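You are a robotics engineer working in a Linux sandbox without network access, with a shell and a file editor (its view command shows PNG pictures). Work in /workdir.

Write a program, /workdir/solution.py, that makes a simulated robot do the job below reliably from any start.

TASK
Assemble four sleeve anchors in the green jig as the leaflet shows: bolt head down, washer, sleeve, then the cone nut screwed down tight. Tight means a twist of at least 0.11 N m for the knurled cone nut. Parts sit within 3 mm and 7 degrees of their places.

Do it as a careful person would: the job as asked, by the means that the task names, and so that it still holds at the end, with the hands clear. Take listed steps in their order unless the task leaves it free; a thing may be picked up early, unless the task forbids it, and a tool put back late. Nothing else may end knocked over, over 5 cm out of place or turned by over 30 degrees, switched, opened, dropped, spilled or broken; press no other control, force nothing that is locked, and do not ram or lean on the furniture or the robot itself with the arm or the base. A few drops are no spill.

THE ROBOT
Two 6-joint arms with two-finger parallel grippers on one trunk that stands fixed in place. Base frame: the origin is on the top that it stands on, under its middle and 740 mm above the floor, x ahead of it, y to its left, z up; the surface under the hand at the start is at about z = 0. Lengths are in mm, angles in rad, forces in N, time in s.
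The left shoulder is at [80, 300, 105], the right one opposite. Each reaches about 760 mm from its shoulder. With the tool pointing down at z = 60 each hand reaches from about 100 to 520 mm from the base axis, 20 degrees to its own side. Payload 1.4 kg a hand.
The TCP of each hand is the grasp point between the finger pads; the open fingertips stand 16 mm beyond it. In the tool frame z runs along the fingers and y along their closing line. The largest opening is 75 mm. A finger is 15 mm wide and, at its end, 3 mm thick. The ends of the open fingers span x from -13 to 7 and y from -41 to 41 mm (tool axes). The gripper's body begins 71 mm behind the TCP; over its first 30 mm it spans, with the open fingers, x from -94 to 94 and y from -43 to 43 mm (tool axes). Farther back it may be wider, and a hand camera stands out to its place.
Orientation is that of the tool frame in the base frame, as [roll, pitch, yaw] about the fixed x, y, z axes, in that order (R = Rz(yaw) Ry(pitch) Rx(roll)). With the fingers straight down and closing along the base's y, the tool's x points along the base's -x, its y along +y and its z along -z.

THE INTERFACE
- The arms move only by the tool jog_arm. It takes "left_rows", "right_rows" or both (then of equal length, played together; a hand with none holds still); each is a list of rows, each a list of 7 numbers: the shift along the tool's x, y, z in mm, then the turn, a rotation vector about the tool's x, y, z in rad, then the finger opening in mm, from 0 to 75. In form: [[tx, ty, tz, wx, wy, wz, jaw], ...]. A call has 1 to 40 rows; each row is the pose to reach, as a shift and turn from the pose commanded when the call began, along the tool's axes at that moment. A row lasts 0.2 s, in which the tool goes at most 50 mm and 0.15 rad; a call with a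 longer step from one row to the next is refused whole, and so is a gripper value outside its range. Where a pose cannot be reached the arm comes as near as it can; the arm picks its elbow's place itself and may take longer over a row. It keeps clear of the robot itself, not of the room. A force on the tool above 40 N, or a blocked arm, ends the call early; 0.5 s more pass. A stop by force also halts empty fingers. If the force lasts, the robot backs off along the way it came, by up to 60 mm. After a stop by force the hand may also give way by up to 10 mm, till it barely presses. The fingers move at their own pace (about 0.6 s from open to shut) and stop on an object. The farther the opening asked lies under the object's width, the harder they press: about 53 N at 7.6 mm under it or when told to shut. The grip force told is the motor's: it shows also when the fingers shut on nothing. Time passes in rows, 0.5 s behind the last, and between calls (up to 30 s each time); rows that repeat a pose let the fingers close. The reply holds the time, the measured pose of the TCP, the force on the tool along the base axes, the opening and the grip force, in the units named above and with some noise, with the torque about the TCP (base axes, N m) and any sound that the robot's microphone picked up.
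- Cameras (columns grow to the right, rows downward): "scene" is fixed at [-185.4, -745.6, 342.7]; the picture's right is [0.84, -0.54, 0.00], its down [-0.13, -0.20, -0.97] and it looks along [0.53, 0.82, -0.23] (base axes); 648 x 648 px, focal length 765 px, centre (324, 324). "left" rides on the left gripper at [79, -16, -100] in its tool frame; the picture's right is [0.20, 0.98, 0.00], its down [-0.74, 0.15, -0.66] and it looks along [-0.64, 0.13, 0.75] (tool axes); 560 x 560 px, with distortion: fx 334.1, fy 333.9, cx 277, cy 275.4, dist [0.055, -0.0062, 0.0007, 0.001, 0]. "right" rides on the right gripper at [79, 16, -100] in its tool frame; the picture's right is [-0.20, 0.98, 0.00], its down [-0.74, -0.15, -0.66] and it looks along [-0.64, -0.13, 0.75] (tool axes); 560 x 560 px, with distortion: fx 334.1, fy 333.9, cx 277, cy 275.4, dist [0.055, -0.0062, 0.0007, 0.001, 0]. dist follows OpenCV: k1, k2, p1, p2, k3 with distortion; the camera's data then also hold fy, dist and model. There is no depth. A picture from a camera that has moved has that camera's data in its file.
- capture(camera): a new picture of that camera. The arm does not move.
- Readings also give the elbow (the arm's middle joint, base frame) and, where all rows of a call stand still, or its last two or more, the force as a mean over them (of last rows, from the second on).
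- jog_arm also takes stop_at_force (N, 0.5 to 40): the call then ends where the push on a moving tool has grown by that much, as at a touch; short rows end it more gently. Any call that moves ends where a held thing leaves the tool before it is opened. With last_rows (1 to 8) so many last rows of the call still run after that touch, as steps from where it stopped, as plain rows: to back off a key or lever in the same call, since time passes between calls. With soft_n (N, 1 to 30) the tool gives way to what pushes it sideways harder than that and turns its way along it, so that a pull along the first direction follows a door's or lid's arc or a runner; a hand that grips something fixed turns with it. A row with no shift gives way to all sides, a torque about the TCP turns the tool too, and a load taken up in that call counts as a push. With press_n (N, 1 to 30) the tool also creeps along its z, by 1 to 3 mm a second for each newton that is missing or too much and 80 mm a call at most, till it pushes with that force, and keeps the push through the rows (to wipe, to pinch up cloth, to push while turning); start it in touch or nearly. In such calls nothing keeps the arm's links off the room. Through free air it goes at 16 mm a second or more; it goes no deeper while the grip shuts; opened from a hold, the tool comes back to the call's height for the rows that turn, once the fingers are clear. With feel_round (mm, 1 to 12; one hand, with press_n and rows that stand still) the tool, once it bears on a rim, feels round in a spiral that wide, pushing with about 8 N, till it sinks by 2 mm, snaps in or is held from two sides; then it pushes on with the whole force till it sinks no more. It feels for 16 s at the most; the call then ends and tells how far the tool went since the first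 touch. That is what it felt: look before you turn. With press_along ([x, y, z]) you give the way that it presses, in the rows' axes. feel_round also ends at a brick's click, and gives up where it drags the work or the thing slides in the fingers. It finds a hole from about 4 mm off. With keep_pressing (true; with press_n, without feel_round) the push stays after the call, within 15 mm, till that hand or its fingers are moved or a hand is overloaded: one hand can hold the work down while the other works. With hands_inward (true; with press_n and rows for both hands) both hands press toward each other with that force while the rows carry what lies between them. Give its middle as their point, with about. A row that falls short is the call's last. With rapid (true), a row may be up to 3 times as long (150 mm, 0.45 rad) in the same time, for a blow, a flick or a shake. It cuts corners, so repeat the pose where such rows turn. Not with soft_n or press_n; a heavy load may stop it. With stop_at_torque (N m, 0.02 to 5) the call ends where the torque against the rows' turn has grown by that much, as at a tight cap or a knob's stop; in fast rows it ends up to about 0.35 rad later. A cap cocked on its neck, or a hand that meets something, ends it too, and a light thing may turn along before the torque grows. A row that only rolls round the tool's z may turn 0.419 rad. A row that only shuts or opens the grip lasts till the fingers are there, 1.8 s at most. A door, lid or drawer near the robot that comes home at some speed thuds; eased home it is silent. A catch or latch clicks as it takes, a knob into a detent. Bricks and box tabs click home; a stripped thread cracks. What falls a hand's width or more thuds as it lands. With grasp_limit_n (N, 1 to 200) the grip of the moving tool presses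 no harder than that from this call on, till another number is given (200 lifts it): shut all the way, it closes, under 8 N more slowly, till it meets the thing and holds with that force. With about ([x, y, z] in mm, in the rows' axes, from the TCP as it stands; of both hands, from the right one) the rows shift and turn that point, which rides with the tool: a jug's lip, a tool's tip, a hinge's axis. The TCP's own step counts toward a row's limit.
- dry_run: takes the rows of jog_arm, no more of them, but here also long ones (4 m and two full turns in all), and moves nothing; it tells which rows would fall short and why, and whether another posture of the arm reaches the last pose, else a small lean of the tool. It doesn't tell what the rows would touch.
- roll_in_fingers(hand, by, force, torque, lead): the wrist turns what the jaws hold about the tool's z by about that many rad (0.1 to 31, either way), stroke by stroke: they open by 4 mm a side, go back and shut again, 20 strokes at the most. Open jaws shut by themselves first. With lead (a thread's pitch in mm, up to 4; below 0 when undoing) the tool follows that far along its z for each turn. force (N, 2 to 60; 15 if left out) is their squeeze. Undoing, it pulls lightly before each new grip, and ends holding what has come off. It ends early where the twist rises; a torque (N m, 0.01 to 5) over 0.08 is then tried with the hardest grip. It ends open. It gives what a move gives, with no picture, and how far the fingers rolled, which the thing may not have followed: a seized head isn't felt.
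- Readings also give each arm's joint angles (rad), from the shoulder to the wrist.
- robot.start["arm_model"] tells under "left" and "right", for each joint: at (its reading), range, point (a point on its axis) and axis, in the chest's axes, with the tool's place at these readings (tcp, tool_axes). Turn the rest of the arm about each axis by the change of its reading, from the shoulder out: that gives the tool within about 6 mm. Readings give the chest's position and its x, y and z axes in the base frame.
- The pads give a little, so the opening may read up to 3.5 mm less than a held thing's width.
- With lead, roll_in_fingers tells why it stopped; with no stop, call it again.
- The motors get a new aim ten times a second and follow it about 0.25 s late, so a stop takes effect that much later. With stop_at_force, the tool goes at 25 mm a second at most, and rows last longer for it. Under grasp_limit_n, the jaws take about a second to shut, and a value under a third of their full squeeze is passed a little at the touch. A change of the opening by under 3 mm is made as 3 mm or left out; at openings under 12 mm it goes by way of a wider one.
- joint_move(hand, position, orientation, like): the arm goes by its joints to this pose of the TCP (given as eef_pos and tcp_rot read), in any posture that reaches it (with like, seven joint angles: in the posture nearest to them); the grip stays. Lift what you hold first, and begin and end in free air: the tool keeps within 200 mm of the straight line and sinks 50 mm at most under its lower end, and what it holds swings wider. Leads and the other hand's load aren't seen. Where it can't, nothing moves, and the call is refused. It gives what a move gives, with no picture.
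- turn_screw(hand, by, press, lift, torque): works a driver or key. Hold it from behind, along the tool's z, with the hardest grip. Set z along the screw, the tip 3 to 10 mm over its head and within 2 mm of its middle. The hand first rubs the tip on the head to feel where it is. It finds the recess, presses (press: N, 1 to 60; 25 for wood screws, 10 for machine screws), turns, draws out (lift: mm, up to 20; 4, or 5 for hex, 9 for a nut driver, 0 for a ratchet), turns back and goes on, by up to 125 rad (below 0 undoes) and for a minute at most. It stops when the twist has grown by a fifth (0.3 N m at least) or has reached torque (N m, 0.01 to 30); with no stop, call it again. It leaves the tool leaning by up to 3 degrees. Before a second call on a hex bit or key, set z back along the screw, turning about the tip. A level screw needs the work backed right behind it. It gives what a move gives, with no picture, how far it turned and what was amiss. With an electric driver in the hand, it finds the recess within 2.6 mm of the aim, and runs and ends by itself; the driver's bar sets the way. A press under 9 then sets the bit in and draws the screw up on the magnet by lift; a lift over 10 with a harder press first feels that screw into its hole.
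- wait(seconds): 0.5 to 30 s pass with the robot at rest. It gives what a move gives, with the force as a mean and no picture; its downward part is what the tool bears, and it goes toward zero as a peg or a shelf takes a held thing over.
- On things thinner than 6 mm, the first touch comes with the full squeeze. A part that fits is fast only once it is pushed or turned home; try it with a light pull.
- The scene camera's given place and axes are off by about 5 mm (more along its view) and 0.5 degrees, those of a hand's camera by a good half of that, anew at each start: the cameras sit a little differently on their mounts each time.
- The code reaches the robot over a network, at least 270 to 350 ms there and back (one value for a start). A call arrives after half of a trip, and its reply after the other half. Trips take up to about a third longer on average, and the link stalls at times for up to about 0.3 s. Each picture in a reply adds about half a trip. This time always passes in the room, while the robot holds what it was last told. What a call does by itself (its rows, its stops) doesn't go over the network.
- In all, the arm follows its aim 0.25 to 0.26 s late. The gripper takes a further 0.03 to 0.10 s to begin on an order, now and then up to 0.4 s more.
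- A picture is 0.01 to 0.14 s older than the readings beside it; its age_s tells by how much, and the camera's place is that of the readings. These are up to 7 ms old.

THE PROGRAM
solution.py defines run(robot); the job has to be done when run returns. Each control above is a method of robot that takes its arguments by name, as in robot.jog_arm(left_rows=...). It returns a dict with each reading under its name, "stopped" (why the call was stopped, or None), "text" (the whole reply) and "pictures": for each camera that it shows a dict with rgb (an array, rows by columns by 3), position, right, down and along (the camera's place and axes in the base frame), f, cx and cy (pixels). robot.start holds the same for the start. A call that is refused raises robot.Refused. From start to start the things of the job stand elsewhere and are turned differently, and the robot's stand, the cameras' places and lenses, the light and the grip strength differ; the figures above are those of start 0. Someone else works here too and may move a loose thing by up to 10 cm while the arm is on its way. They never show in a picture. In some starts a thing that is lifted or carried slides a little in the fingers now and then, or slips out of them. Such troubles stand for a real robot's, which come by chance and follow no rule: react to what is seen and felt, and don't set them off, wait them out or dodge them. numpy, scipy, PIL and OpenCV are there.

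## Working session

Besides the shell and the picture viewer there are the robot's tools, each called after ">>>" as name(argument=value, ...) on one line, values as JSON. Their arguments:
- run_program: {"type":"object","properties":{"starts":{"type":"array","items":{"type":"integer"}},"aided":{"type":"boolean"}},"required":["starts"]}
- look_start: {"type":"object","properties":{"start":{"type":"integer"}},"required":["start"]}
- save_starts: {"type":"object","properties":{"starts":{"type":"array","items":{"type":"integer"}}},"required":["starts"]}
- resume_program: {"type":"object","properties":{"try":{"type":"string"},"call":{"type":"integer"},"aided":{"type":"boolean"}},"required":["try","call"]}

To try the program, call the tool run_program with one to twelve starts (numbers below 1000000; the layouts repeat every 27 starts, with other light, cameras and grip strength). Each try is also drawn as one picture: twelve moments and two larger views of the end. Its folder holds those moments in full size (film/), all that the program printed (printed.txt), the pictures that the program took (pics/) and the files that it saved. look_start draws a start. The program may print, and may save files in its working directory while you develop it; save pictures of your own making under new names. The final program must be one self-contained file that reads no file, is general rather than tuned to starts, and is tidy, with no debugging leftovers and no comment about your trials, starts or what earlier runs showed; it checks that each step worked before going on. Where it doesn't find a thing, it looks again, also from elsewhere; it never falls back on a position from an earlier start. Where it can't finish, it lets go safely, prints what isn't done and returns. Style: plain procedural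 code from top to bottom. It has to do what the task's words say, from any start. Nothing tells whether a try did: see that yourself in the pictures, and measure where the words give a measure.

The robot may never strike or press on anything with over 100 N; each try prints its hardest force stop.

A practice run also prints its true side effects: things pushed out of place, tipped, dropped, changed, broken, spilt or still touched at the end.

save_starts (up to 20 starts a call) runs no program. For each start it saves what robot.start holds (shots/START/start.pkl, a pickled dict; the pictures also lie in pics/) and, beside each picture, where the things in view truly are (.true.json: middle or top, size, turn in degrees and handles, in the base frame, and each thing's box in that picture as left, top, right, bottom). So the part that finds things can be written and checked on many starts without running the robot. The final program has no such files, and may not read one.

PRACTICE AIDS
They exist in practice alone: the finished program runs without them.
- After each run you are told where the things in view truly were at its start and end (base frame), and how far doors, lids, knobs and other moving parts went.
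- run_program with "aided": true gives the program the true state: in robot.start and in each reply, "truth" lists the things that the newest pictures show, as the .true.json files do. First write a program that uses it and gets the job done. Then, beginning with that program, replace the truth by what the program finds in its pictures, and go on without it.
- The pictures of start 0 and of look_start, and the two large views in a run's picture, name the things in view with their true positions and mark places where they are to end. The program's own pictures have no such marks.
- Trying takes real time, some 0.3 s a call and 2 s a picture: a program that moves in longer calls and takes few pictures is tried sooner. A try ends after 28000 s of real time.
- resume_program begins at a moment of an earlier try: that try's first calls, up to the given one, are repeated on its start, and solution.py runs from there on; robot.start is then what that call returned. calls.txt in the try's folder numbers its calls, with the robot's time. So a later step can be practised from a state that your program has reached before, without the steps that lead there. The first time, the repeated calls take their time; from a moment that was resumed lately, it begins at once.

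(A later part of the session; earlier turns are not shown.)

```bash
cd /workdir && cat src/p2c_parts.py
```

```text
# ---------------------------------------------------------------- parts in pictures

KINDS = ("bolt", "washer", "sleeve", "nut")
LENGTH = {"bolt": 80.4, "washer": 4.0, "sleeve": 58.0, "nut": 20.0}
RADIUS = {"bolt": 6.0, "washer": 14.9, "sleeve": 8.85, "nut": 9.17}
FULL_COUNT = {"bolt": 100, "washer": 80, "sleeve": 100, "nut": 80}      # edge points that show of a whole part
SEAT = {"bolt": 20.55, "washer": 28.55, "sleeve": 32.55, "nut": 90.2}   # the height of its lower end in the jig
RIM, BOLT_TIP = 28.0, SEAT["bolt"] + LENGTH["bolt"]
TABLE = grid(np.arange(120, 391, 10.0), np.arange(-340, 341, 10.0))     # places where a part might be set down
TOPS = {"jig": [(0, 105, 35, 20.0)], "rack": [(0, 115, 60, 12.0), (32, 110, 20, 28.0)], "board": [(0, 115, 60, 12.0)]}
LEAFLET = solid(np.vstack([grid([-5, 200], [-220, 220], [0]), grid([92], [-220, 220], [270])]))


def support(points):
    """The height of what lies under points: the table, or a fixture's top."""
    height = np.zeros(len(points))
    for name in world["found"]:
        local = local_points(fixture_pose(name), points)
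        for y, a, b, top in TOPS[name]:
            height[(np.abs(local[:, 0]) < a) & (np.abs(local[:, 1] - y) < b)] = top
    return height


def middle(kind, pose):
    return spot(pose, [0, 0, LENGTH[kind] / 2])


def upright(pose):
    return pose[2, 2] > 0.9


def turned_over(kind, pose):
    return pose @ frame(spin(X, np.pi), [0, 0, LENGTH[kind]])


def socket_pose(socket, height):
    return fixture_pose("jig") @ frame(p=[SOCKETS[socket], 0, height])


def stack_of(socket):
    return {part["kind"]: part for part in world["parts"] if part["socket"] == socket}


def lying_pose(kind):
    """A part on its side, with its middle over the origin."""
    droop, high = (2.8 * DEG, 9.9) if kind == "bolt" else (0.0, RADIUS[kind])
    return frame(spin(Y, np.pi / 2 + droop), [-LENGTH[kind] / 2, 0, high])


def along_axis(kind, centre, axis, toward=X + 1e-3 * Y):
    """The poses of a part with its middle and its axis as given, and with its x as near as can be to a direction."""
    y = unit(np.cross(axis, toward))
    return frame(np.stack([np.cross(y, axis), y, axis], -1), centre - axis * LENGTH[kind] / 2)


def laid_flat(kind, pose):
    """The pose of a part that stands or lies flat on what is under it, nearest to a given one."""
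    centre, axis = middle(kind, pose), pose[:3, 2]
    if abs(axis[2]) > 0.7 or kind == "washer":
        rest = along_axis(kind, Z * LENGTH[kind] / 2, Z * np.sign(axis[2]), pose[:3, 0])
    else:
        rest = frame(spin(Z, np.arctan2(axis[1], axis[0]))) @ lying_pose(kind)
    return shifted(rest, np.r_[centre[:2], support(centre[None])])


def part_term(view, kind, pose, skip=None):
    back, pivot = inv(view["pose"]), middle(kind, pose)
    return view, SHAPES[kind], lambda step: back @ nudged(pose, step, pivot), screens_for(view, view["pose"], skip)


def fit_part(views, kind, pose, shift, skip=None, lean=0.4 * DEG, rise=0.6):
    """Fit a part near a pose to pictures. Gives its pose, the fit's quality and the share of it that shows."""
    terms = [part_term(view, kind, pose, skip) for view in views]
    counts = [len(visible_edges(view, form, pose_of(np.zeros(6)), screens)[0]) for view, form, pose_of, screens in terms]
    terms = [term for term, count in zip(terms, counts) if count >= 18]
    if not terms:
        return pose, 0.0, 0.0
    scale = max(view["f"] / np.linalg.norm(view["pose"][:3, 3] - pose[:3, 3]) for view, *_ in terms)
    spread, along = np.diag(np.array([shift, shift, rise, lean, lean, 8 * DEG]) ** 2), np.outer(pose[:3, 2], pose[:3, 2])
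    spread[3:, 3:] = (np.eye(3) - along) @ spread[3:, 3:] @ (np.eye(3) - along) + along * (8 * DEG if kind == "bolt" else 1e-3) ** 2
    doubt = max(shift, rise)
    step, _, matches = best_fit(terms, spread, reaches_from(2 * doubt * scale), rounds=int(doubt > 1))
    return nudged(pose, step, middle(kind, pose)), quality(matches), sum(counts) / FULL_COUNT[kind]


def fit_every_way(views, kind, pose, shift, skip=None, **freedom):
    """As fit_part, but a nut may also have its cone at the other end, and a bolt's head may be turned."""
    best = fit_part(views, kind, pose, shift, skip, **freedom)
    others = {"nut": [turned_over(kind, best[0])], "bolt": best[0] @ frame(spin(Z, np.array([20, -20]) * DEG))}
    for pose in others.get(kind, []) if best[2] > 0.5 else []:
        best = max(best, fit_part(views, kind, pose, 1.5, skip, **freedom), key=lambda fit: fit[1] + 0.02 * (fit is best))
    return best


def traces(view):
    """For each pixel how much it speaks for a steel part that is not known, how much for a brass one, and whether it can."""
    if "signs" not in view:
        bright, green, blue = np.moveaxis(colour_maps(view), 2, 0)
        wood_bright, wood_blue = (cv2.medianBlur(np.uint8(np.clip(layer * 40 + shift, 0, 255)), 81) / 40 - shift / 40
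                                  for layer, shift in ((bright, 0), (blue, 128)))
        stands_out = np.maximum(np.minimum(blue - wood_blue - 0.1, blue + 0.42) / 0.12,
                                np.minimum(np.abs(bright - wood_bright) - 0.25, blue + 0.2) / 0.1)
        steel, brass = np.minimum(stands_out, (0.22 - green) / 0.08), np.minimum((green - 0.2) / 0.12, (-0.5 - blue) / 0.2)
        sharp = cv2.morphologyEx(bright, cv2.MORPH_GRADIENT, np.ones((5, 5))) / 0.2 - 1
        back = inv(view["pose"])
        table = clear_of(view, [(SHAPES[name]["solids"], back @ fixture_pose(name)) for name in world["found"]])
        others = [([turned([(62, 0), (62, 150)], *foot[:2]) for foot in [np.zeros(3)] + [arm["foot"] for arm in arms.values()]], back)]
        others += [([LEAFLET], back @ world["leaflet"])] if world["leaflet"] is not None else []
        steel = np.clip(np.maximum(steel, np.minimum(sharp * table, 1 - brass)), 0, 1)
        view["signs"] = np.dstack([steel, np.clip(brass, 0, 1), np.ones_like(steel)]) * (free_pixels(view) * clear_of(view, others))[..., None]
    known = [(SHAPES[part["kind"]]["solids"], inv(view["pose"]) @ part["pose"]) for part in world["parts"] if part["pose"] is not None]
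    return (view["signs"] * clear_of(view, known)[..., None]).astype(np.float32)


def places_with_traces(views, kind):
    """The points over the table where at least two pictures have traces of a kind of part, the plainest first."""
    points = np.pad(grid(np.arange(-20, 600, 4.0), np.arange(-720, 720, 4.0)), ((0, 0), (0, 1)))
    points[:, 2] = support(points) + (3 if kind == "washer" else 12)
    sums = np.zeros((len(points), 3))
    for view in views:
        near = np.flatnonzero(np.linalg.norm(points - view["pose"][:3, 3], axis=1) < 1.7 * view["pose"][2, 3])
        local = local_points(view["pose"], points[near])
        pixels = project(view, local)
        sums[near] += sample(cv2.GaussianBlur(view["traces"], (0, 0), 5), pixels) * in_picture(view, local, pixels)[:, None]
    scores, places = sums[:, int(kind == "sleeve")] / (sums[:, 2] + 0.3) * (sums[:, 2] > 1.2), []
    while scores.max() > 0.15 and len(places) < 8:
        places.append(points[scores.argmax()])
        scores[np.linalg.norm(points - places[-1], axis=1) < 22] = 0
    return places


def pose_scores(views, kind, centres, axes):
    """How well the pictures show a part at each of many places: its outline, and traces of it within."""
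    inner = PART_BALLS[kind][:, :3]
    sums = np.zeros((4, len(centres)))
    for view in views:
        signs, toward = view["traces"], view["pose"][:3, 3] - centres
        poses = inv(view["pose"]) @ along_axis(kind, centres, axes, toward)
        for sign in (1, -1):
            eye, some = np.array([200.0, 0, 200 * sign]), (toward * axes).sum(1) * sign >= 0
            edges = contour(SHAPES[kind], eye)[::2]
            edges = edges[~hidden(edges[:, :3], eye, SHAPES[kind]["solids"])]
            points = apply(poses[some], edges[:, :3])
            pixels = project(view, points)
            along = project(view, points + 0.5 * edges[:, 3:] @ np.swapaxes(poses[some, :3, :3], 1, 2)) - pixels
            weight = sample(signs[..., 2], pixels) * in_picture(view, points, pixels) * np.linalg.norm(along, axis=-1)
            strength = np.sqrt(edge_strength(view, pixels, unit(along)[..., ::-1] * [1, -1]))
            sums[:2, some] += [(strength * weight).mean(1), weight.mean(1)]
        points = apply(poses, inner)
        pixels = project(view, points)
        within = (sample(signs, pixels) * in_picture(view, points, pixels)[..., None]).mean(1)
        sums[2:] += [within[:, int(kind == "sleeve")], within[:, 2]]
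    return sums[0] / (sums[1] + 0.3) * (0.25 + sums[2] / (sums[3] + 0.5))


def likely_poses(views, kind, place):
    """The best standing, lying and leaning pose of a part near a place, by a search that closes in on each."""
    rng, poses = world["random"], []
    for squash, count in (([0, 0, 1], 500), ([1, 1, 0], 1500), ([1, 1, 1], 1500)):
        axes = unit(rng.normal(size=(count, 3)) * squash)
        centres = place + rng.normal(size=(count, 3)) * 7 + axes * rng.uniform(-0.5, 0.5, (count, 1)) * LENGTH[kind]
        low = np.abs(axes[:, 2]) * LENGTH[kind] / 2 + np.hypot(*axes.T[:2]) * RADIUS[kind]
        centres[:, 2] = support(place[None]) * (rng.random(count) < 0.7) + low + rng.uniform(0, 8, count) * all(squash)
        for scatter in (4.0, 3.0, 2.2, 1.6, 1.1, 0.7):
            best = np.repeat(np.argsort(-pose_scores(views, kind, centres, axes))[:round(8 * scatter)], round(36 / scatter))
            noise = rng.normal(size=(2, len(best), 3)) * scatter * rng.random((len(best), 1))
            centres = centres[best] + noise[0] + axes[best] * rng.normal(size=(len(best), 1)) * scatter * LENGTH[kind] / 60
            axes = unit(axes[best] + noise[1] * squash * 2 / max(LENGTH[kind], 2 * RADIUS[kind]))
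        scores = pose_scores(views, kind, centres, axes)
        poses.append((scores.max(), along_axis(kind, centres[scores.argmax()], axes[scores.argmax()])))
    return [pose for score, pose in poses if score > max(0.7 * max(score for score, _ in poses), 1.0)]


def fit_stray(views, kind, pose):
    """Fit a part that may rest in any way. It is taken to rest flat if that fits about as well."""
    free = fit_every_way(views, kind, pose, 1.5, lean=4 * DEG, rise=1.5)
    flat = fit_every_way(views, kind, laid_flat(kind, free[0]), 1.5)
    pose, good, shown = flat if flat[1] > free[1] - 0.04 else free
    return turned_over(kind, pose) if kind in ("washer", "sleeve") and pose[2, 2] < 0 else pose, good, shown


def is_free(kind, pose):
    """Whether no known part stands in the room that a part at this pose needs."""
    def core(kind, pose):
        return apply(pose, np.outer(np.linspace(0.15, 0.85, 6), Z * LENGTH[kind]))

    return all(np.linalg.norm(core(kind, pose)[:, None] - core(part["kind"], part["pose"]), axis=2).min() > 11
               for part in world["parts"] if part["pose"] is not None)


def add_part(kind, pose, socket=None):
    world["parts"].append(dict(kind=kind, pose=pose, socket=socket))


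def forget(part):
    world["parts"] = [other for other in world["parts"] if other is not part]


def count_of(kind):
    return sum(part["kind"] == kind for part in world["parts"])


def usual_places(kind):
    """Where a part of a kind is apt to be: in the rack, or next on a stack in the jig. Gives poses and sockets."""
    places = []
    if kind in ("bolt", "washer") and "rack" in world["found"]:
        y, z = (32.0, 12.0) if kind == "bolt" else (-32.0, 21.0)
        places += [(fixture_pose("rack") @ frame(p=[x, y, z]), None) for x in PEGS]
    for socket in range(4 * ("jig" in world["found"])):
        if len(stack_of(socket)) == KINDS.index(kind):
            heights = np.arange(SEAT[kind], BOLT_TIP, 3) if kind == "nut" else [SEAT[kind]]
            places += [(socket_pose(socket, height), socket) for height in heights]
    return places


def views_of(views, place, most=4):
    """The pictures that show a place best."""
    def distance(view):
        local = local_points(view["pose"], place[None])
        pixels = project(view, local)
        shows = in_picture(view, local, pixels, 12)[0] and sample(free_pixels(view), pixels)[0] > 0.9
        return np.linalg.norm(local) if shows else np.inf

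    return [view for view in sorted(views, key=distance)[:most] if distance(view) < 1.8 * view["pose"][2, 3]]


def find_usual(views, kind):
    """Add the parts of a kind that stand where they are apt to be."""
    fits = [(*fit_part(views_of(views, pose[:3, 3]), kind, pose, 0.7), socket) for pose, socket in usual_places(kind)]
    for pose, good, shown, socket in sorted(fits, key=lambda fit: -fit[1]):
        say("usual", kind, round(good, 2), round(shown, 1), socket)
        vacant = is_free(kind, pose) if socket is None else kind not in stack_of(socket)
        if count_of(kind) < 4 and good > 0.52 and shown > 0.6 and vacant:
            add_part(kind, pose, socket)


def find_strays(views, kind, fresh):
    """Add the parts of a kind that rest anywhere, in any way. Only places that the fresh pictures show are tried."""
    fits = []
    for place in places_with_traces(views, kind):
        some = views_of(views, place)
        if len(some) > 1 and views_of(fresh, place):
            fits += [fit_stray(some, kind, pose) for pose in likely_poses(some, kind, place)]
    for pose, good, shown in sorted(fits, key=lambda fit: -fit[1] * min(fit[2], 1.6) ** 0.3):
        doubted = any(np.linalg.norm(middle(kind, pose) - place) < 8 for place in world["mistaken"])
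        if count_of(kind) < 4 and good > 0.48 and shown > 1.1 and is_free(kind, pose) and not doubted:
            say("stray", kind, round(good, 2), round(shown, 1), pose[2, 2].round(2), middle(kind, pose).round())
            add_part(kind, pose)


def find_parts(views, kind, fresh):
    """Add the parts of a kind that the pictures show, till there are four."""
    if count_of(kind) < 4:
        find_usual(views, kind)
    for _ in range(2):
        before = count_of(kind)
        if before < 4:
            for view in views:
                view["traces"] = traces(view)
            find_strays(views, kind, fresh)
        if count_of(kind) == before:
            break


def fit_grip(view, part, shift, pitch):
    """Fit a held part to a picture. Gives its pose in the tool's frame and the fit's quality."""
    grip, back, pivot = part["grip"], inv(view["mount"]), np.array([0, 0, 8.0])
    axes = np.eye(6)
    axes[3:, 3:] = np.c_[np.cross(Y, grip[:3, 2]), Y, grip[:3, 2]]
    sizes = np.array([shift, 0.35, shift, 0.6 * DEG, pitch, 6 * DEG if part["kind"] == "bolt" else 1e-3])
    term = view, SHAPES[part["kind"]], lambda step: back @ nudged(grip, step, pivot), screens_for(view, None, part)
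    step, _, matches = best_fit([term], axes * sizes ** 2 @ axes.T, reaches_from(5 * shift))
    return nudged(grip, step, pivot), quality(matches)


def find_bare_table(views):
    """Which places of TABLE have only wood around them in some picture."""
    bare = np.zeros(len(TABLE), bool)
    for view in views:
        colours, shows = seen_at(view, view["pose"], np.pad(TABLE, ((0, 0), (0, 1))))
        plain = shows & (support(np.pad(TABLE, ((0, 0), (0, 1)))) == 0)
        if plain.sum() > 150:
            unlike = colours - np.median(colours[plain], 0)
            bare |= plain & (np.abs(unlike + [0.15, 0, 0]) < [0.5, 0.12, 0.17]).all(1)
    return np.array([bare[np.linalg.norm(TABLE - place, axis=1) < 32].all() for place in TABLE])
```

```bash
cd /workdir && cat src/p3_motion.py
```

```text
# ---------------------------------------------------------------- clearance
# The arm and its load are balls (x, y, z, radius). All else is blocks with rounded upright corners.

def balls_along(a, b, count):
    return np.linspace(a, b, count)


def finger_balls():
    """The tips are made a little thin: their place is known best, so they may come nearer to things."""
    levels = np.array([13.6, 10, 6, 1, -5, -12, -20, -29, -39, -50])
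    radius = np.interp(-levels, [-14, 12, 40, 55], [1.7, 3.9, 9.6, 12.5])
    back = np.interp(-levels, [-15, 12, 38, 50], [-6.8, -28, -52, -78]) + radius
    rows = [balls_along([6.5 - r, r, z, r], [x, r, z, r], 5) for z, r, x in zip(levels, radius, back)]
    balls = np.vstack(rows + [[[-82, 8, -61, 9], [-82, 20, -61, 9]]])
    balls[balls[:, 2] > 0, 3] -= 1.5
    return balls


FINGER_BALLS = finger_balls()
BODY_BALLS = np.vstack([np.c_[grid([-82, -60, -38, -16, -3], [-31, -10, 10, 31]), np.tile([-74, 13], (20, 1))],
                        [[-44, 0, -105, 33], [-44, 0, -140, 33], [-78, 0, -100, 21]]])
PART_BALLS = {
    "bolt": np.vstack([balls_along([0, 0, 8, 6], [0, 0, 74.5, 6], 10), np.c_[polygon(7, 4, 6), np.full(6, 4)]]),
    "washer": np.c_[polygon(13, 2, 14), np.full(14, 2)],
    "sleeve": np.vstack([balls_along([0, 0, 9, 9], [0, 0, 49, 9], 6)] + [np.c_[polygon(6, z, 6), np.full(6, 3)] for z in (3, 55)]),
    "nut": np.vstack([np.c_[polygon(4.4, 3, 6), np.full(6, 3)], np.c_[polygon(5.4, 16, 6), np.full(6, 4)], [[0, 0, 10, 9.3]]])}


def tool_balls(hand, opening, load=None):
    """The gripper and its camera, and a load (kind, pose in the tool's frame)."""
    finger, camera = FINGER_BALLS + [0, opening / 2, 0, 0], CAMERA_MOUNT[hand][:3, 3]
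    balls = [finger, finger * [1, -1, 1, 1], BODY_BALLS, balls_along([-5, camera[1] / 3, -125, 8], [*camera, 8], 6),
             [[*(camera + [2, 0, -3]), 18]]]
    if load is not None:
        balls.append(np.c_[apply(load[1], PART_BALLS[load[0]][:, :3]), PART_BALLS[load[0]][:, 3]])
    return np.vstack(balls)


def link_balls(hand, q):
    points = chain(hand, q)[1]
    elbow, wrist, centre = points[..., 2, :], points[..., 3, :], points[..., 4, :]
    centres = np.stack([centre, wrist] + [wrist + (elbow - wrist) * share for share in (0.25, 0.5, 0.75, 1)], -2)
    return centres, np.array([50, 48, 40, 38, 42, 55.0])


def block(pose, half, corner=0.0, owner=None, tool_only=False):
    half = np.array(half, float)
    return dict(back=inv(pose), middle=pose[:3, 3], half=half, corner=corner, owner=owner, tool_only=tool_only,
                extent=np.abs(pose[:3, :3]) @ half)


def column(pose, radius, low, high, owner=None, tool_only=False):
    middle = pose @ frame(p=[0, 0, (low + high) / 2])
    return block(middle, [radius, radius, (high - low) / 2], radius, owner, tool_only)


def part_blocks(part, pose):
    spans = {"bolt": [(6.2, 0, 80.5), (11, 0, 8)], "washer": [(15, 0, 4)], "sleeve": [(9, 0, 58)], "nut": [(9.4, 0, 20)]}
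    return [column(pose, *span, owner=part) for span in spans[part["kind"]]]


def obstacles(hand):
    """All that the arm has to keep clear of. Till the table has been looked over, it keeps high and near."""
    other = HANDS[hand == "left"]
    blocks = [block(frame(p=[0, 0, -500]), [2000, 2000, 500 + world["ceiling"]], owner="table"),
              column(np.eye(4), 56, 0, 150), column(frame(p=[-20, 0, 0]), 50, 150, 800)]
    blocks += [column(frame(p=arms[name]["foot"] * [1, 1, 0]), 58, 0, 160, tool_only=name == hand) for name in HANDS]
    if world["leaflet"] is None:
        blocks.append(block(frame(p=[885, 0, 0]), [500, 2000, 2000]))
    else:
        blocks.append(block(world["leaflet"] @ frame(spin(Y, LEAN)) @ frame(p=[96, 0, 130]), [100, 218, 160]))
    pieces = {"jig": [(0, 0, 105, 35, 20, 0)] + [(x, 0, 18, 18, 28, 18) for x in SOCKETS],
              "rack": [(0, 0, 115, 60, 12, 0), (0, 32, 110, 20, 28, 0)] + [(x, -32, 5, 5, 24, 5) for x in PEGS],
              "board": [(0, 0, 115, 60, 12, 0)] + [(x, y, 5, 5, top, 5) for x in PEGS for y, top in ((32, 31), (-32, 18))]}
    for name in sorted(world["found"]):
        blocks += [block(fixture_pose(name) @ frame(p=[x, y, top / 2]), [a, b, top / 2], corner, name)
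                   for x, y, a, b, top, corner in pieces[name]]
    for part in world["parts"]:
        if part["pose"] is not None:
            blocks += part_blocks(part, part["pose"])
    blocks.append(block(true_pose(other) @ frame(p=[0, 0, -75]), [100, 70, 95], 40, other))
    blocks += [block(frame(p=centre), [radius] * 3, radius, other) for centre, radius in zip(*link_balls(other, arms[other]["q"]))]
    return blocks


def block_distance(box, points):
    local = np.abs(points @ box["back"][:3, :3].T + box["back"][:3, 3]) - box["half"]
    flat = local[..., :2] + box["corner"]
    side = np.linalg.norm(np.maximum(flat, 0), axis=-1) + np.minimum(flat.max(-1), 0) - box["corner"]
    return np.hypot(np.maximum(side, 0), np.maximum(local[..., 2], 0)) + np.minimum(np.maximum(side, local[..., 2]), 0)


def clearances(hand, q, balls, blocks, far=25.0, high=25.0):
    """For each posture (rows) the clearance from each block, and last from the arm's own upper arm.

    They are counted up to far, and up to high for the first block, which as a rule is the table.
    """
    tool = apply(true_pose(hand, q), balls[:, :3])
    links, thick = link_balls(hand, q)
    out = np.tile(np.r_[high, np.full(len(blocks), far)], (len(q), 1))
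    for centres, radii, is_tool in ((tool, balls[:, 3], True), (links, thick, False)):
        least, most = (centres - radii[:, None]).min(1), (centres + radii[:, None]).max(1)
        for k, box in enumerate(blocks):
            extent = box["extent"] + (far if k else high)
            near = np.flatnonzero(((least < box["middle"] + extent) & (most > box["middle"] - extent)).all(1))
            if len(near) and (is_tool or not box["tool_only"]):
                out[near, k] = np.minimum(out[near, k], (block_distance(box, centres[near]) - radii).min(1))
    points = chain(hand, q)[1]
    upper, offset = points[:, 2:3] - points[:, 1:2], tool - points[:, 1:2]
    share = np.clip((offset * upper).sum(-1) / (upper ** 2).sum(-1), 0, 1)
    out[:, -1] = np.minimum((np.linalg.norm(offset - share[..., None] * upper, axis=-1) - balls[:, 3]).min(1) - 48, far)
    return out


def load_of(hand):
    part = arms[hand]["held"]
    return None if part is None else (part["kind"], part["grip"])


# ---------------------------------------------------------------- moving

class Trouble(Exception):
    """A step could not be done as planned."""


def play(hand, q, jaw=None, free=True, **options):
    """Take the arm through the postures q, one to a row. With free, the tool is known to touch nothing."""
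    arm, reply = arms[hand], None
    arm["jaw"] = arm["jaw"] if jaw is None else float(np.clip(jaw, 0, 75))
    for first in range(0, len(q), 40):
        poses = chain(hand, np.array(q[first:first + 40]))[0]
        steps = inv(arm["aim"]) @ poses
        rows = np.c_[steps[:, :3, 3], rotvec(steps[:, :3, :3]), np.full(len(steps), arm["jaw"])]
        reply = note_reading(world["robot"].jog_arm(**{hand + "_rows": rows.tolist()}, **options))
        miss = gap(poses[-1], arm["read"])
        astray = free and (np.abs(miss[:3]).max() > 7 or np.abs(miss[3:]).max() > 3 * DEG)
        if reply["stopped"] or "out of reach" in reply["text"] or astray:
            arm["aim"] = arm["read"]
            break
        arm["aim"] = nudged(poses[-1], miss * 0.25 * free, poses[-1][:3, 3])
    if arm["held"] is not None and arm["opening"] < 2 * RADIUS[arm["held"]["kind"]] - 6:
        raise Trouble("the %s has left the fingers" % arm["held"]["kind"])
    return reply


def aimed(hand):
    return ideal_angles(hand, arms[hand]["aim"])[0]


def paced(hand, path, step, turn=0.11):
    """Postures along a path of postures, one to a row, starting and ending gently."""
    poses = chain(hand, path)[0]
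    moves = gap(poses[:-1], poses[1:])
    rows = np.maximum(np.linalg.norm(moves[:, :3], axis=1) / step, np.linalg.norm(moves[:, 3:], axis=1) / turn)
    rows = np.r_[0, np.cumsum(np.maximum(rows, np.abs(np.diff(path, axis=0)).max(1) / 0.14) + 1e-9)]
    count = int(rows[-1] + 1.9) if rows[-1] > 1 else 1
    speed = np.minimum(1, np.minimum(np.arange(count) + 1.2, count - np.arange(count)) / 2)
    along = np.cumsum(speed) / speed.sum() * rows[-1]
    return np.stack([np.interp(along, rows, joint) for joint in path.T], 1)


def straight(hand, A, B, count=12):
    """The postures, and the room that the joints have left, along a straight way of the tool."""
    way = gap(A, B)
    return motor_angles(hand, nudged(A, np.linspace(0, 1, count)[:, None] * way, A[:3, 3]))


def glide(hand, T, step=12.0, jaw=None, free=True, **options):
    """Move the tool in a straight line to the true pose T."""
    path, room = straight(hand, true_pose(hand, aimed(hand)), T)
    if room[-1] < -0.02:
        raise Trouble("a pose is out of reach")
    limits = arms[hand]["range"]
    return play(hand, paced(hand, np.clip(path, limits[:, 0], limits[:, 1]), step), jaw, free, **options)


def way_through(corners, count=36):
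    """A smooth path from the first to the last of four postures, drawn toward the middle two."""
    t = np.linspace(0, 1, count)[:, None]
    weights = np.hstack([(1 - t) ** 3, 3 * t * (1 - t) ** 2, 3 * t * t * (1 - t), t ** 3])
    return weights @ corners


def find_way(hand, goal, opening, height):
    """A clear path of postures to the goal, or None. Near its ends it may be as close to things as they are."""
    start, limits, blocks = aimed(hand), arms[hand]["range"], obstacles(hand)
    balls = tool_balls(hand, opening, load_of(hand))
    margin, taper = np.r_[max(height - world["ceiling"], 14), np.full(len(blocks), 14.0)], np.r_[0.3, np.full(len(blocks), 0.2)]
    ends = clearances(hand, np.array([start, goal]), balls, blocks, 15.0, margin[0] + 2)
    raise_tool, rng = np.array([0, -0.3, -0.05, 0.15, 0, 0]), world["random"]
    for scatter, count in ((0, 1), (0.05, 14), (0.15, 24), (0.3, 30), (0.5, 30)):
        shares = np.array([1, 2]) / 3 if count == 1 else np.sort(rng.uniform(-0.1, 1.1, (count, 2)))
        inner = start + shares.reshape(count, 2, 1) * (goal - start) + rng.normal(size=(count, 2, 6)) * scatter * [0.6, 0.6, 1, 1, 0.7, 1]
        inner += rng.uniform(0, 1, (count, 2, 1)) * raise_tool * (count > 1) * (1 + 3 * scatter)
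        inner = np.clip(inner, limits[:, 0] + 0.03, limits[:, 1] - 0.03)
        paths = way_through(np.concatenate([np.tile(start, (count, 1, 1)), inner, np.tile(goal, (count, 1, 1))], 1))
        places = chain(hand, paths)[0][..., :3, 3]
        strides = np.linalg.norm(np.diff(places, axis=1), axis=-1) + 60 * np.abs(np.diff(paths, axis=1)).max(-1)
        for k in np.argsort(strides.sum(1)):
            done = np.r_[0, np.cumsum(strides[k])]
            along = np.linspace(0, done[-1], int(done[-1] / 7) + 3)
            path = np.stack([np.interp(along, done, joint) for joint in paths[k].T], 1)
            need = np.minimum(ends[0] + taper * along[:, None], ends[1] + taper * along[::-1, None]) - 1.5
            need = np.minimum(need, np.where(ends[0] < 0, ends[0] - 2, margin))
            clear = clearances(hand, path, balls, blocks, 15.0, margin[0] + 2)
            if (clear >= need).all() and ideal_angles(hand, chain(hand, path)[0])[1].min() > 4:
                return path
    return None


def travel(hand, T, jaw=None):
    """Take the tool to the true pose T by a clear way."""
    arm = arms[hand]
    arm["fix"] = np.eye(4)
    goal, room = motor_angles(hand, T)
    ways = (find_way(hand, goal, max(arm["opening"], jaw or 0), height) for height in (62.0, 14.0) if room > -0.01)
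    path = next((way for way in ways if way is not None), None)
    if path is None:
        raise Trouble("there is no clear way")
    reply = play(hand, paced(hand, path, 30.0), jaw)
    if reply["stopped"] or np.linalg.norm(true_pose(hand)[:3, 3] - T[:3, 3]) > 10:
        raise Trouble("the arm did not get there: %s" % reply["stopped"])


def feasible(hand, poses, balls, blocks, margin):
    """The postures for many poses of the tool, and the least clearance of each; below 0 where out of reach."""
    q, room = motor_angles(hand, poses)
    clear, reach = np.full(len(q), -1.0), room > margin
    if reach.any():
        clear[reach] = clearances(hand, q[reach], balls, blocks).min(1)
    return q, clear, room


def effort(hand, q):
    return np.abs((q - arms[hand]["q"]) * [1.5, 1, 1, 1, 1, 0.7]).max(-1)


def view_poses(hand, target, distance, heading=None):
    """Tool poses that show the target, the best first. heading is the way that the camera should face."""
    rng, count = world["random"], 700
    lean = rng.normal(size=(count, 3)) * [0.3, 0.3, 0]
    R = rot(lean) @ spin(Z, rng.uniform(-np.pi, np.pi, count)) @ spin(Y, np.pi)
    mount = camera_mount(hand, arm_error(hand))
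    ray = R @ mount[:3, :3] @ unit(np.array([0, -0.45, 1]))
    poses = frame(R, target - ray * distance * rng.uniform(0.85, 1.15, (count, 1)) - R @ mount[:3, 3])
    q, clear, _ = feasible(hand, poses, tool_balls(hand, 75, load_of(hand)), obstacles(hand), 0.04)
    cost = 0.3 * effort(hand, q) + 1.2 * np.arccos(-ray[:, 2])
    if heading is not None:
        cost += 0.6 * np.abs(wrap(np.arctan2(-R[:, 1, 0], -R[:, 0, 0]) - heading))
    return [poses[k] for k in np.argsort(cost) if clear[k] > 16]


def look(hand, search=False):
    """Take a picture with a hand's camera, and find the camera's place from it."""
    arm = arms[hand]
    view = make_view(hand, world["robot"].capture(camera=hand)["pictures"][hand])
    if not arm["mounted"] and arm["opening"] > 70:
        arm["mounted"] = calibrate_mount(view)
    loosen(0.04)
    locate(view, search)
    return view


def park(hand):
    """Have an arm stand high at its own side."""
    for swing in (-0.75, -0.5, -1.0):
        if not arms[hand]["parked"]:
            try:
                travel(hand, chain(hand, np.array([swing, -0.35, 1.25, 1.45, np.pi / 2, 0]))[0], None if arms[hand]["held"] else 75)
                arms[hand]["parked"] = True
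            except Trouble:
                continue


def make_way(hand):
    park(HANDS[hand == "left"])
    arms[hand]["parked"] = False


def look_at(target, distance, heading=None, hands=HANDS):
    """Go where a camera shows a place on the table, and search its picture. Gives the view in a list, if there is one."""
    target = np.r_[target[:2], 10.0]
    for hand in sorted(hands, key=lambda hand: np.linalg.norm(arms[hand]["foot"] - target) - 150 * bool(arms[hand]["held"])):
        make_way(hand)
        for T in view_poses(hand, target, distance, heading)[:3]:
            try:
                travel(hand, T, None if arms[hand]["held"] else 75)
            except Trouble:
                continue
            return [look(hand, True)]
    return []
```

```bash
cd /workdir && cat src/p4_plan.py
```

```text
# ---------------------------------------------------------------- choosing grips and poses
# A grip is a part's pose in the tool's frame. Ratings run from about 0.5 to 2; what can't be done has NEVER.

BITE = {"bolt": 66.0, "washer": 2.0, "sleeve": 45.0, "nut": 13.0}       # where on its axis a part is held
ENTRY = {"bolt": RIM, "washer": BOLT_TIP, "sleeve": BOLT_TIP, "nut": BOLT_TIP}
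LET_GO = {"bolt": SEAT["bolt"] + 1, "washer": SEAT["washer"] + 14, "sleeve": SEAT["sleeve"] + 1.5, "nut": BOLT_TIP - 3}
HOVERS, LIFT = (20.0, 10.0), 38.0                                       # how high to stop over the jig, and over a part
NEVER = -9.0
ROUND = np.arange(0, 360, 10) * DEG

STRAIGHT = (0, 8, -8, 16, -16, 24, -24)                                 # pitches of grips, in degrees
REACHING = (32, 40, 48)
RAISING = (56, -55, 51, 61, -50, -60, 45, 68, -44, -68)
LAYING = (90, -90, 76, -76, 104, -104, 120, -120)
TOPPLING = (130, -130, 140, -140, 120, -120)


def grip_for(kind, pitch, depth, lower=0.0):
    """With a pitch above 0, the tool has its camera's side down when the part is upright."""
    return frame(spin(Y, np.pi + pitch * DEG), [0, 0, depth]) @ frame(p=[0, 0, lower - BITE[kind]])


def grips_for(kind, pitches):
    """Grips at some pitches, each with a malus. A sleeve may be held low, for a socket that the arm can't get high above."""
    straight_on = abs(pitches[0]) < 45
    depths = (10.0, 12.5, 15.2) if kind == "washer" else (7.0, 10.5, 12.5) if straight_on else (10.5, 12.0, 13.0)
    choices = [(depth, 0.0) for depth in depths] + [(7.0, 22.0)] * (kind == "sleeve" and straight_on)
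    return [(grip_for(kind, pitch, depth, lower), 0.012 * abs(abs(pitch) - abs(pitches[0])) + 0.06 * (depth - depths[0]) + lower / 60)
            for pitch in pitches for depth, lower in choices]


def standing_grip(kind, grip):
    """The grip to reckon with when a part is stood down. A nut rights itself, so the tool need not lean all the way."""
    pitch = np.arctan2(-grip[0, 2], -grip[2, 2])
    short = np.clip(abs(pitch) - 36 * DEG, 0, 17 * DEG) * (kind == "nut")
    return nudged(grip, np.r_[0, 0, 0, 0, -np.sign(pitch) * short, 0], grip[:3, 3]) @ frame(p=-7.4 * np.sin(short) * Z)


def jaw_for(kind, play=12.0):
    return 2 * RADIUS[kind] + play


def raised(T, by):
    return shifted(T, np.multiply.outer(by, Z))


def holding(pose, angles, grip):
    """The tool's poses that hold a part at a pose, turned about the part's axis."""
    return pose @ frame(spin(Z, angles)) @ inv(grip)


def turns_about(pose, grip):
    """The angles by which a grip may be turned about a part: any if it stands, else those that keep the jaws level."""
    if abs(pose[2, 2]) > 0.7:
        return ROUND
    angles = np.arange(0, 360, 1) * DEG
    return angles[holding(pose, angles, grip)[:, 2, 2].argmin()] + np.array([0, -8, 8]) * DEG


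def rate_poses(hand, poses, stages, blocks):
    """Rate poses of the tool. Each stage is a height above the pose, an opening and a load."""
    flat = poses.reshape(-1, 4, 4)
    postures, rooms = zip(*[motor_angles(hand, raised(flat, rise)) for rise, _, _ in stages])
    room, table, things = np.min(rooms, 0), np.full(len(flat), 25.0), np.full(len(flat), 25.0)
    fit = room > 0.035
    for q, (_, opening, load) in zip(postures, stages):
        if fit.any():
            clear = clearances(hand, q[fit], tool_balls(hand, opening, load), blocks, 13.0)
            table[fit], things[fit] = np.minimum(table[fit], clear[:, 0]), np.minimum(things[fit], clear[:, 1:].min(1))
            fit &= (table > 3.2) & (things > 2.0)
    rating = np.minimum(things, 12) / 8 + np.minimum(room, 0.16) * 3 - np.maximum(6 - table, 0) * 0.1
    return np.where(fit, rating, NEVER).reshape(poses.shape[:-2])


def blocks_but(hand, parts):
    """The obstacles without some parts, and without the other arm, which makes way."""
    return [box for box in obstacles(hand) if box["owner"] not in HANDS and not any(box["owner"] is part for part in parts)]


def rate_rests(hand, kind, poses, grip, jaw, blocks, every=1):
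    """Rate taking up or setting down a part at poses that differ in place and yaw. Gives angles and ratings."""
    angles = turns_about(poses[0], grip)[::every]
    tools = holding(poses[:, None], angles, grip)
    stages = [(0, jaw, None), (12, jaw, None), (25, jaw, None), (LIFT, jaw, (kind, grip))]
    return angles, rate_poses(hand, tools, stages, blocks) - 0.03 * np.abs(tools[..., 2, 1]) / DEG


def rate_round(hand, part, socket, grip, rises, load=None):
    """Rate the tool at each angle of ROUND about a socket, at some heights above where it lets a part go."""
    kind, stack = part["kind"], [below for below in stack_of(socket).values() if below is not part]
    tools, jaw = holding(socket_pose(socket, LET_GO[kind]), ROUND, grip), jaw_for(kind, 9)
    ratings = rate_poses(hand, tools, [(rise, jaw, load) for rise in rises], blocks_but(hand, [part] + stack))
    if stack and ratings.max() > 0 and load is None:
        own = [box for below in stack for box in part_blocks(below, below["pose"])]
        ratings[feasible(hand, tools, tool_balls(hand, jaw + 4), own, 0.0)[1] < 2] = NEVER
    return ratings


def rate_seats(hand, part, socket, grip):
    """Rate seating a part at each angle of ROUND. The camera has to see enough of the jig, and a nut needs room to turn."""
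    kind, top = part["kind"], ENTRY[part["kind"]] - LET_GO[part["kind"]]
    ratings = rate_round(hand, part, socket, grip, np.linspace(0, top, int(top / 20) + 2))
    if ratings.max() < 0:
        return ratings
    ratings = np.min([np.roll(ratings, k) for k in range(4 if kind == "nut" else 1)], 0)
    high, low = (rate_round(hand, part, socket, grip, [top + hover], (kind, grip)) for hover in HOVERS)
    cameras = holding(socket_pose(socket, ENTRY[kind] + HOVERS[0]), ROUND, grip) @ CAMERA_MOUNT[hand]
    seen = apply(inv(cameras), apply(fixture_pose("jig"), grid(np.linspace(-100, 100, 9), [-33, 0, 33], [22])))
    across, down = np.moveaxis(seen[..., :2] / np.maximum(seen[..., 2:], 1), -1, 0)
    share = ((np.abs(across) < 0.8) & (down > -0.8) & (down < 0)).mean(-1)
    return np.where(share > 0.25, np.minimum(ratings, np.maximum(high, low - 0.3)) - 1.5 * np.maximum(0.7 - share, 0), NEVER)


def ways_to_take(part, pitches):
    """The ways to take a part with grips at some pitches, the best first. Where it is crowded, it may be held off centre."""
    kind, pose, ways = part["kind"], part["pose"], []
    poses = [pose, turned_over(kind, pose)] if kind == "sleeve" and not upright(pose) else [pose]
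    blocks = {hand: blocks_but(hand, [part]) for hand in HANDS}
    for aside in (0.0, 3.0, -3.0):
        for hand, pose, (grip, malus) in product(HANDS, poses, grips_for(kind, pitches)):
            grip = shifted(grip, aside * X)
            for jaw, tight in ((jaw_for(kind), 0.0), (jaw_for(kind, 6.5), 0.35)):
                angles, (ratings,) = rate_rests(hand, kind, pose[None], grip, jaw, blocks[hand])
                if ratings.max() > -1:
                    ratings += world["random"].normal(size=len(angles)) * 0.08 * world["troubles"] - malus - tight - abs(aside) / 15
                    ways.append(dict(part=part, pose=pose, hand=hand, grip=grip, jaw=jaw, angles=angles, ratings=ratings))
                if ratings.max() > 1.2 - malus:
                    break
        if any(way["ratings"].max() > 0.9 for way in ways):
            break
    return sorted(ways, key=lambda way: -way["ratings"].max())


def chosen(way, ratings, rests=None):
    """A way at the best of its angles. rests are the places to set the part down at, if it is not to be seated."""
    k = (ratings + 0.2 * way["ratings"]).argmax()
    return dict(way, grip=way["grip"] @ frame(spin(Z, -way["angles"][k])), rating=ratings[k], rests=rests)


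def plan_seating(part, socket):
    """The best way to take a standing part straight into a socket, or None."""
    best = None
    for way in ways_to_take(part, STRAIGHT):
        if best is None or way["ratings"].max() > best["rating"]:
            seats = rate_seats(way["hand"], part, socket, way["grip"])
            seats = np.tile(seats.reshape(6, 6).max(0), 6) if part["kind"] == "bolt" else seats.max()
            plan = chosen(way, np.minimum(way["ratings"], seats + min(way["ratings"].max() - 1.9, 0) / 3))
            if plan["rating"] > (-0.5 if best is None else best["rating"]):
                best = plan
    return best


def free_spots(part, socket):
    """Bare places on the table where a part can rest for a while, each with a malus."""
    points = np.pad(TABLE, ((0, 0), (0, 1)), constant_values=10.0)
    room = np.min([block_distance(box, points) for box in blocks_but("left", [part])[1:]], 0)
    origin = socket_pose(socket, 0) if part["pose"] is None else part["pose"]
    way = sum(np.linalg.norm(TABLE - pose[:2, 3], axis=1) for pose in (origin, socket_pose(socket, 0)))
    malus = 0.001 * (way - way.min()) + 0.012 * np.maximum(55 - room, 0) + 0.9 * ~world["bare"]
    spots = []
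    for k in np.argsort(malus):
        if room[k] > 24 and len(spots) < 60 and all(np.linalg.norm(TABLE[k] - TABLE[j]) > 25 for j in spots):
            spots.append(k)
    return TABLE[spots], malus[spots]


def rests_for(part, socket, standing):
    """Poses on the table for a part, each rated by how well it can go on from there: into the socket, or upright."""
    kind = part["kind"]
    spots, malus = free_spots(part, socket)
    if standing:
        poses = flat_pose(*spots.T, 0 * malus)
        grips = [grip_for(kind, pitch, 15.2 if kind == "washer" else 7.0, 22.0 * (kind == "sleeve")) for pitch in (0, 8, 16)]
    else:
        yaws = np.tile(np.arange(0, 360, 30) * DEG, len(spots))
        poses, malus = flat_pose(*np.repeat(spots, 12, 0).T, yaws) @ lying_pose(kind), np.repeat(malus, 12)
        grips = [grip_for(kind, pitch, 12.0) for pitch in RAISING[:2]]
    onward = np.full(len(poses), -2.0)
    for hand in HANDS:
        for grip in grips:
            limit = rate_seats(hand, part, socket, grip).max() if standing else 2.0
            if limit > 0:
                ratings = rate_rests(hand, kind, poses, grip, jaw_for(kind), blocks_but(hand, [part]), 3)[1]
                onward = np.maximum(onward, np.minimum(ratings.max(1), limit))
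    return dict(poses=poses, ratings=onward - malus, standing=standing)


def rate_puts(hand, part, grip, rests):
    """For each resting place the best pose of the tool to set a part down at, and its rating."""
    kind = part["kind"]
    grip = standing_grip(kind, grip) if rests["standing"] else grip
    angles, ratings = rate_rests(hand, kind, rests["poses"], grip, jaw_for(kind), blocks_but(hand, [part]), 2)
    best = ratings.max(1)
    return rests["poses"] @ frame(spin(Z, angles[ratings.argmax(1)])), np.where(best > 0, (best + rests["ratings"]) / 2, NEVER)


def plan_relay(part, socket, pitches, standing):
    """The best way to take a part and set it down where it is easier to go on from, or None."""
    ways, best, tried = ways_to_take(part, pitches), None, 0
    rests = rests_for(part, socket, standing) if ways else None
    for way in ways:
        if best is None or way["ratings"].max() > best["rating"] and tried < 6:
            put = rate_puts(way["hand"], part, way["grip"], rests)[1].max()
            plan, tried = chosen(way, np.minimum(way["ratings"], put + min(way["ratings"].max() - 1.9, 0) / 3), rests), tried + 1
            if plan["rating"] > (-1.2 if best is None else best["rating"]):
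                best = plan
    return best


def plan_move(kind, socket):
    """The next move that brings one of the loose parts of a kind nearer to a socket: the first good one, or the best."""
    loose = [part for part in world["parts"] if part["kind"] == kind and part["socket"] is None]
    loose.sort(key=lambda part: (not upright(part["pose"]), np.linalg.norm(part["pose"][:3, 3] - socket_pose(socket, 0)[:3, 3])))
    plans = []
    for stage in range(3):
        for part in loose:
            if upright(part["pose"]) and stage < 2:
                plan = plan_relay(part, socket, STRAIGHT + REACHING, True) if stage else plan_seating(part, socket)
            elif abs(part["pose"][2, 2]) < 0.7 and stage > 0:
                plan = plan_relay(part, socket, *((RAISING, True) if stage == 1 else (LAYING, False)))
            else:
                plan = plan_relay(part, socket, TOPPLING, False) if stage == 2 and not upright(part["pose"]) else None
            if plan is not None:
                plans.append((plan["rating"] - 0.45 * stage - (stage == 2 and part.get("laid", False)), plan))
            if plans and max(merit for merit, _ in plans) > 1.05 - 0.35 * stage:
                return max(plans, key=lambda pair: pair[0])[1]
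    if not plans:
        raise Trouble("no %s can be taken" % kind)
    return max(plans, key=lambda pair: pair[0])[1]


def plan_strokes(socket):
    """The hand that can turn farthest round a socket, and the angles at which its strokes begin and end."""
    grip, angles, strokes = grip_for("nut", 0, 7.0), np.arange(0, -720, -5) * DEG, []
    for hand in HANDS:
        tools = holding(socket_pose(socket, SEAT["nut"] - 1), angles, grip)
        stages = [(rise, jaw_for("nut"), None) for rise in (0, 12)]
        fit = rate_poses(hand, tools, stages, blocks_but(hand, stack_of(socket).values())) > 0.9
        for first, end in np.flatnonzero(np.diff(np.r_[False, fit, False])).reshape(-1, 2):
            strokes.append((end - first, hand, angles[first], angles[end - 1]))
    if not strokes or max(strokes)[0] < 9:
        raise Trouble("no hand can turn the nut")
    return max(strokes)[1:]
```

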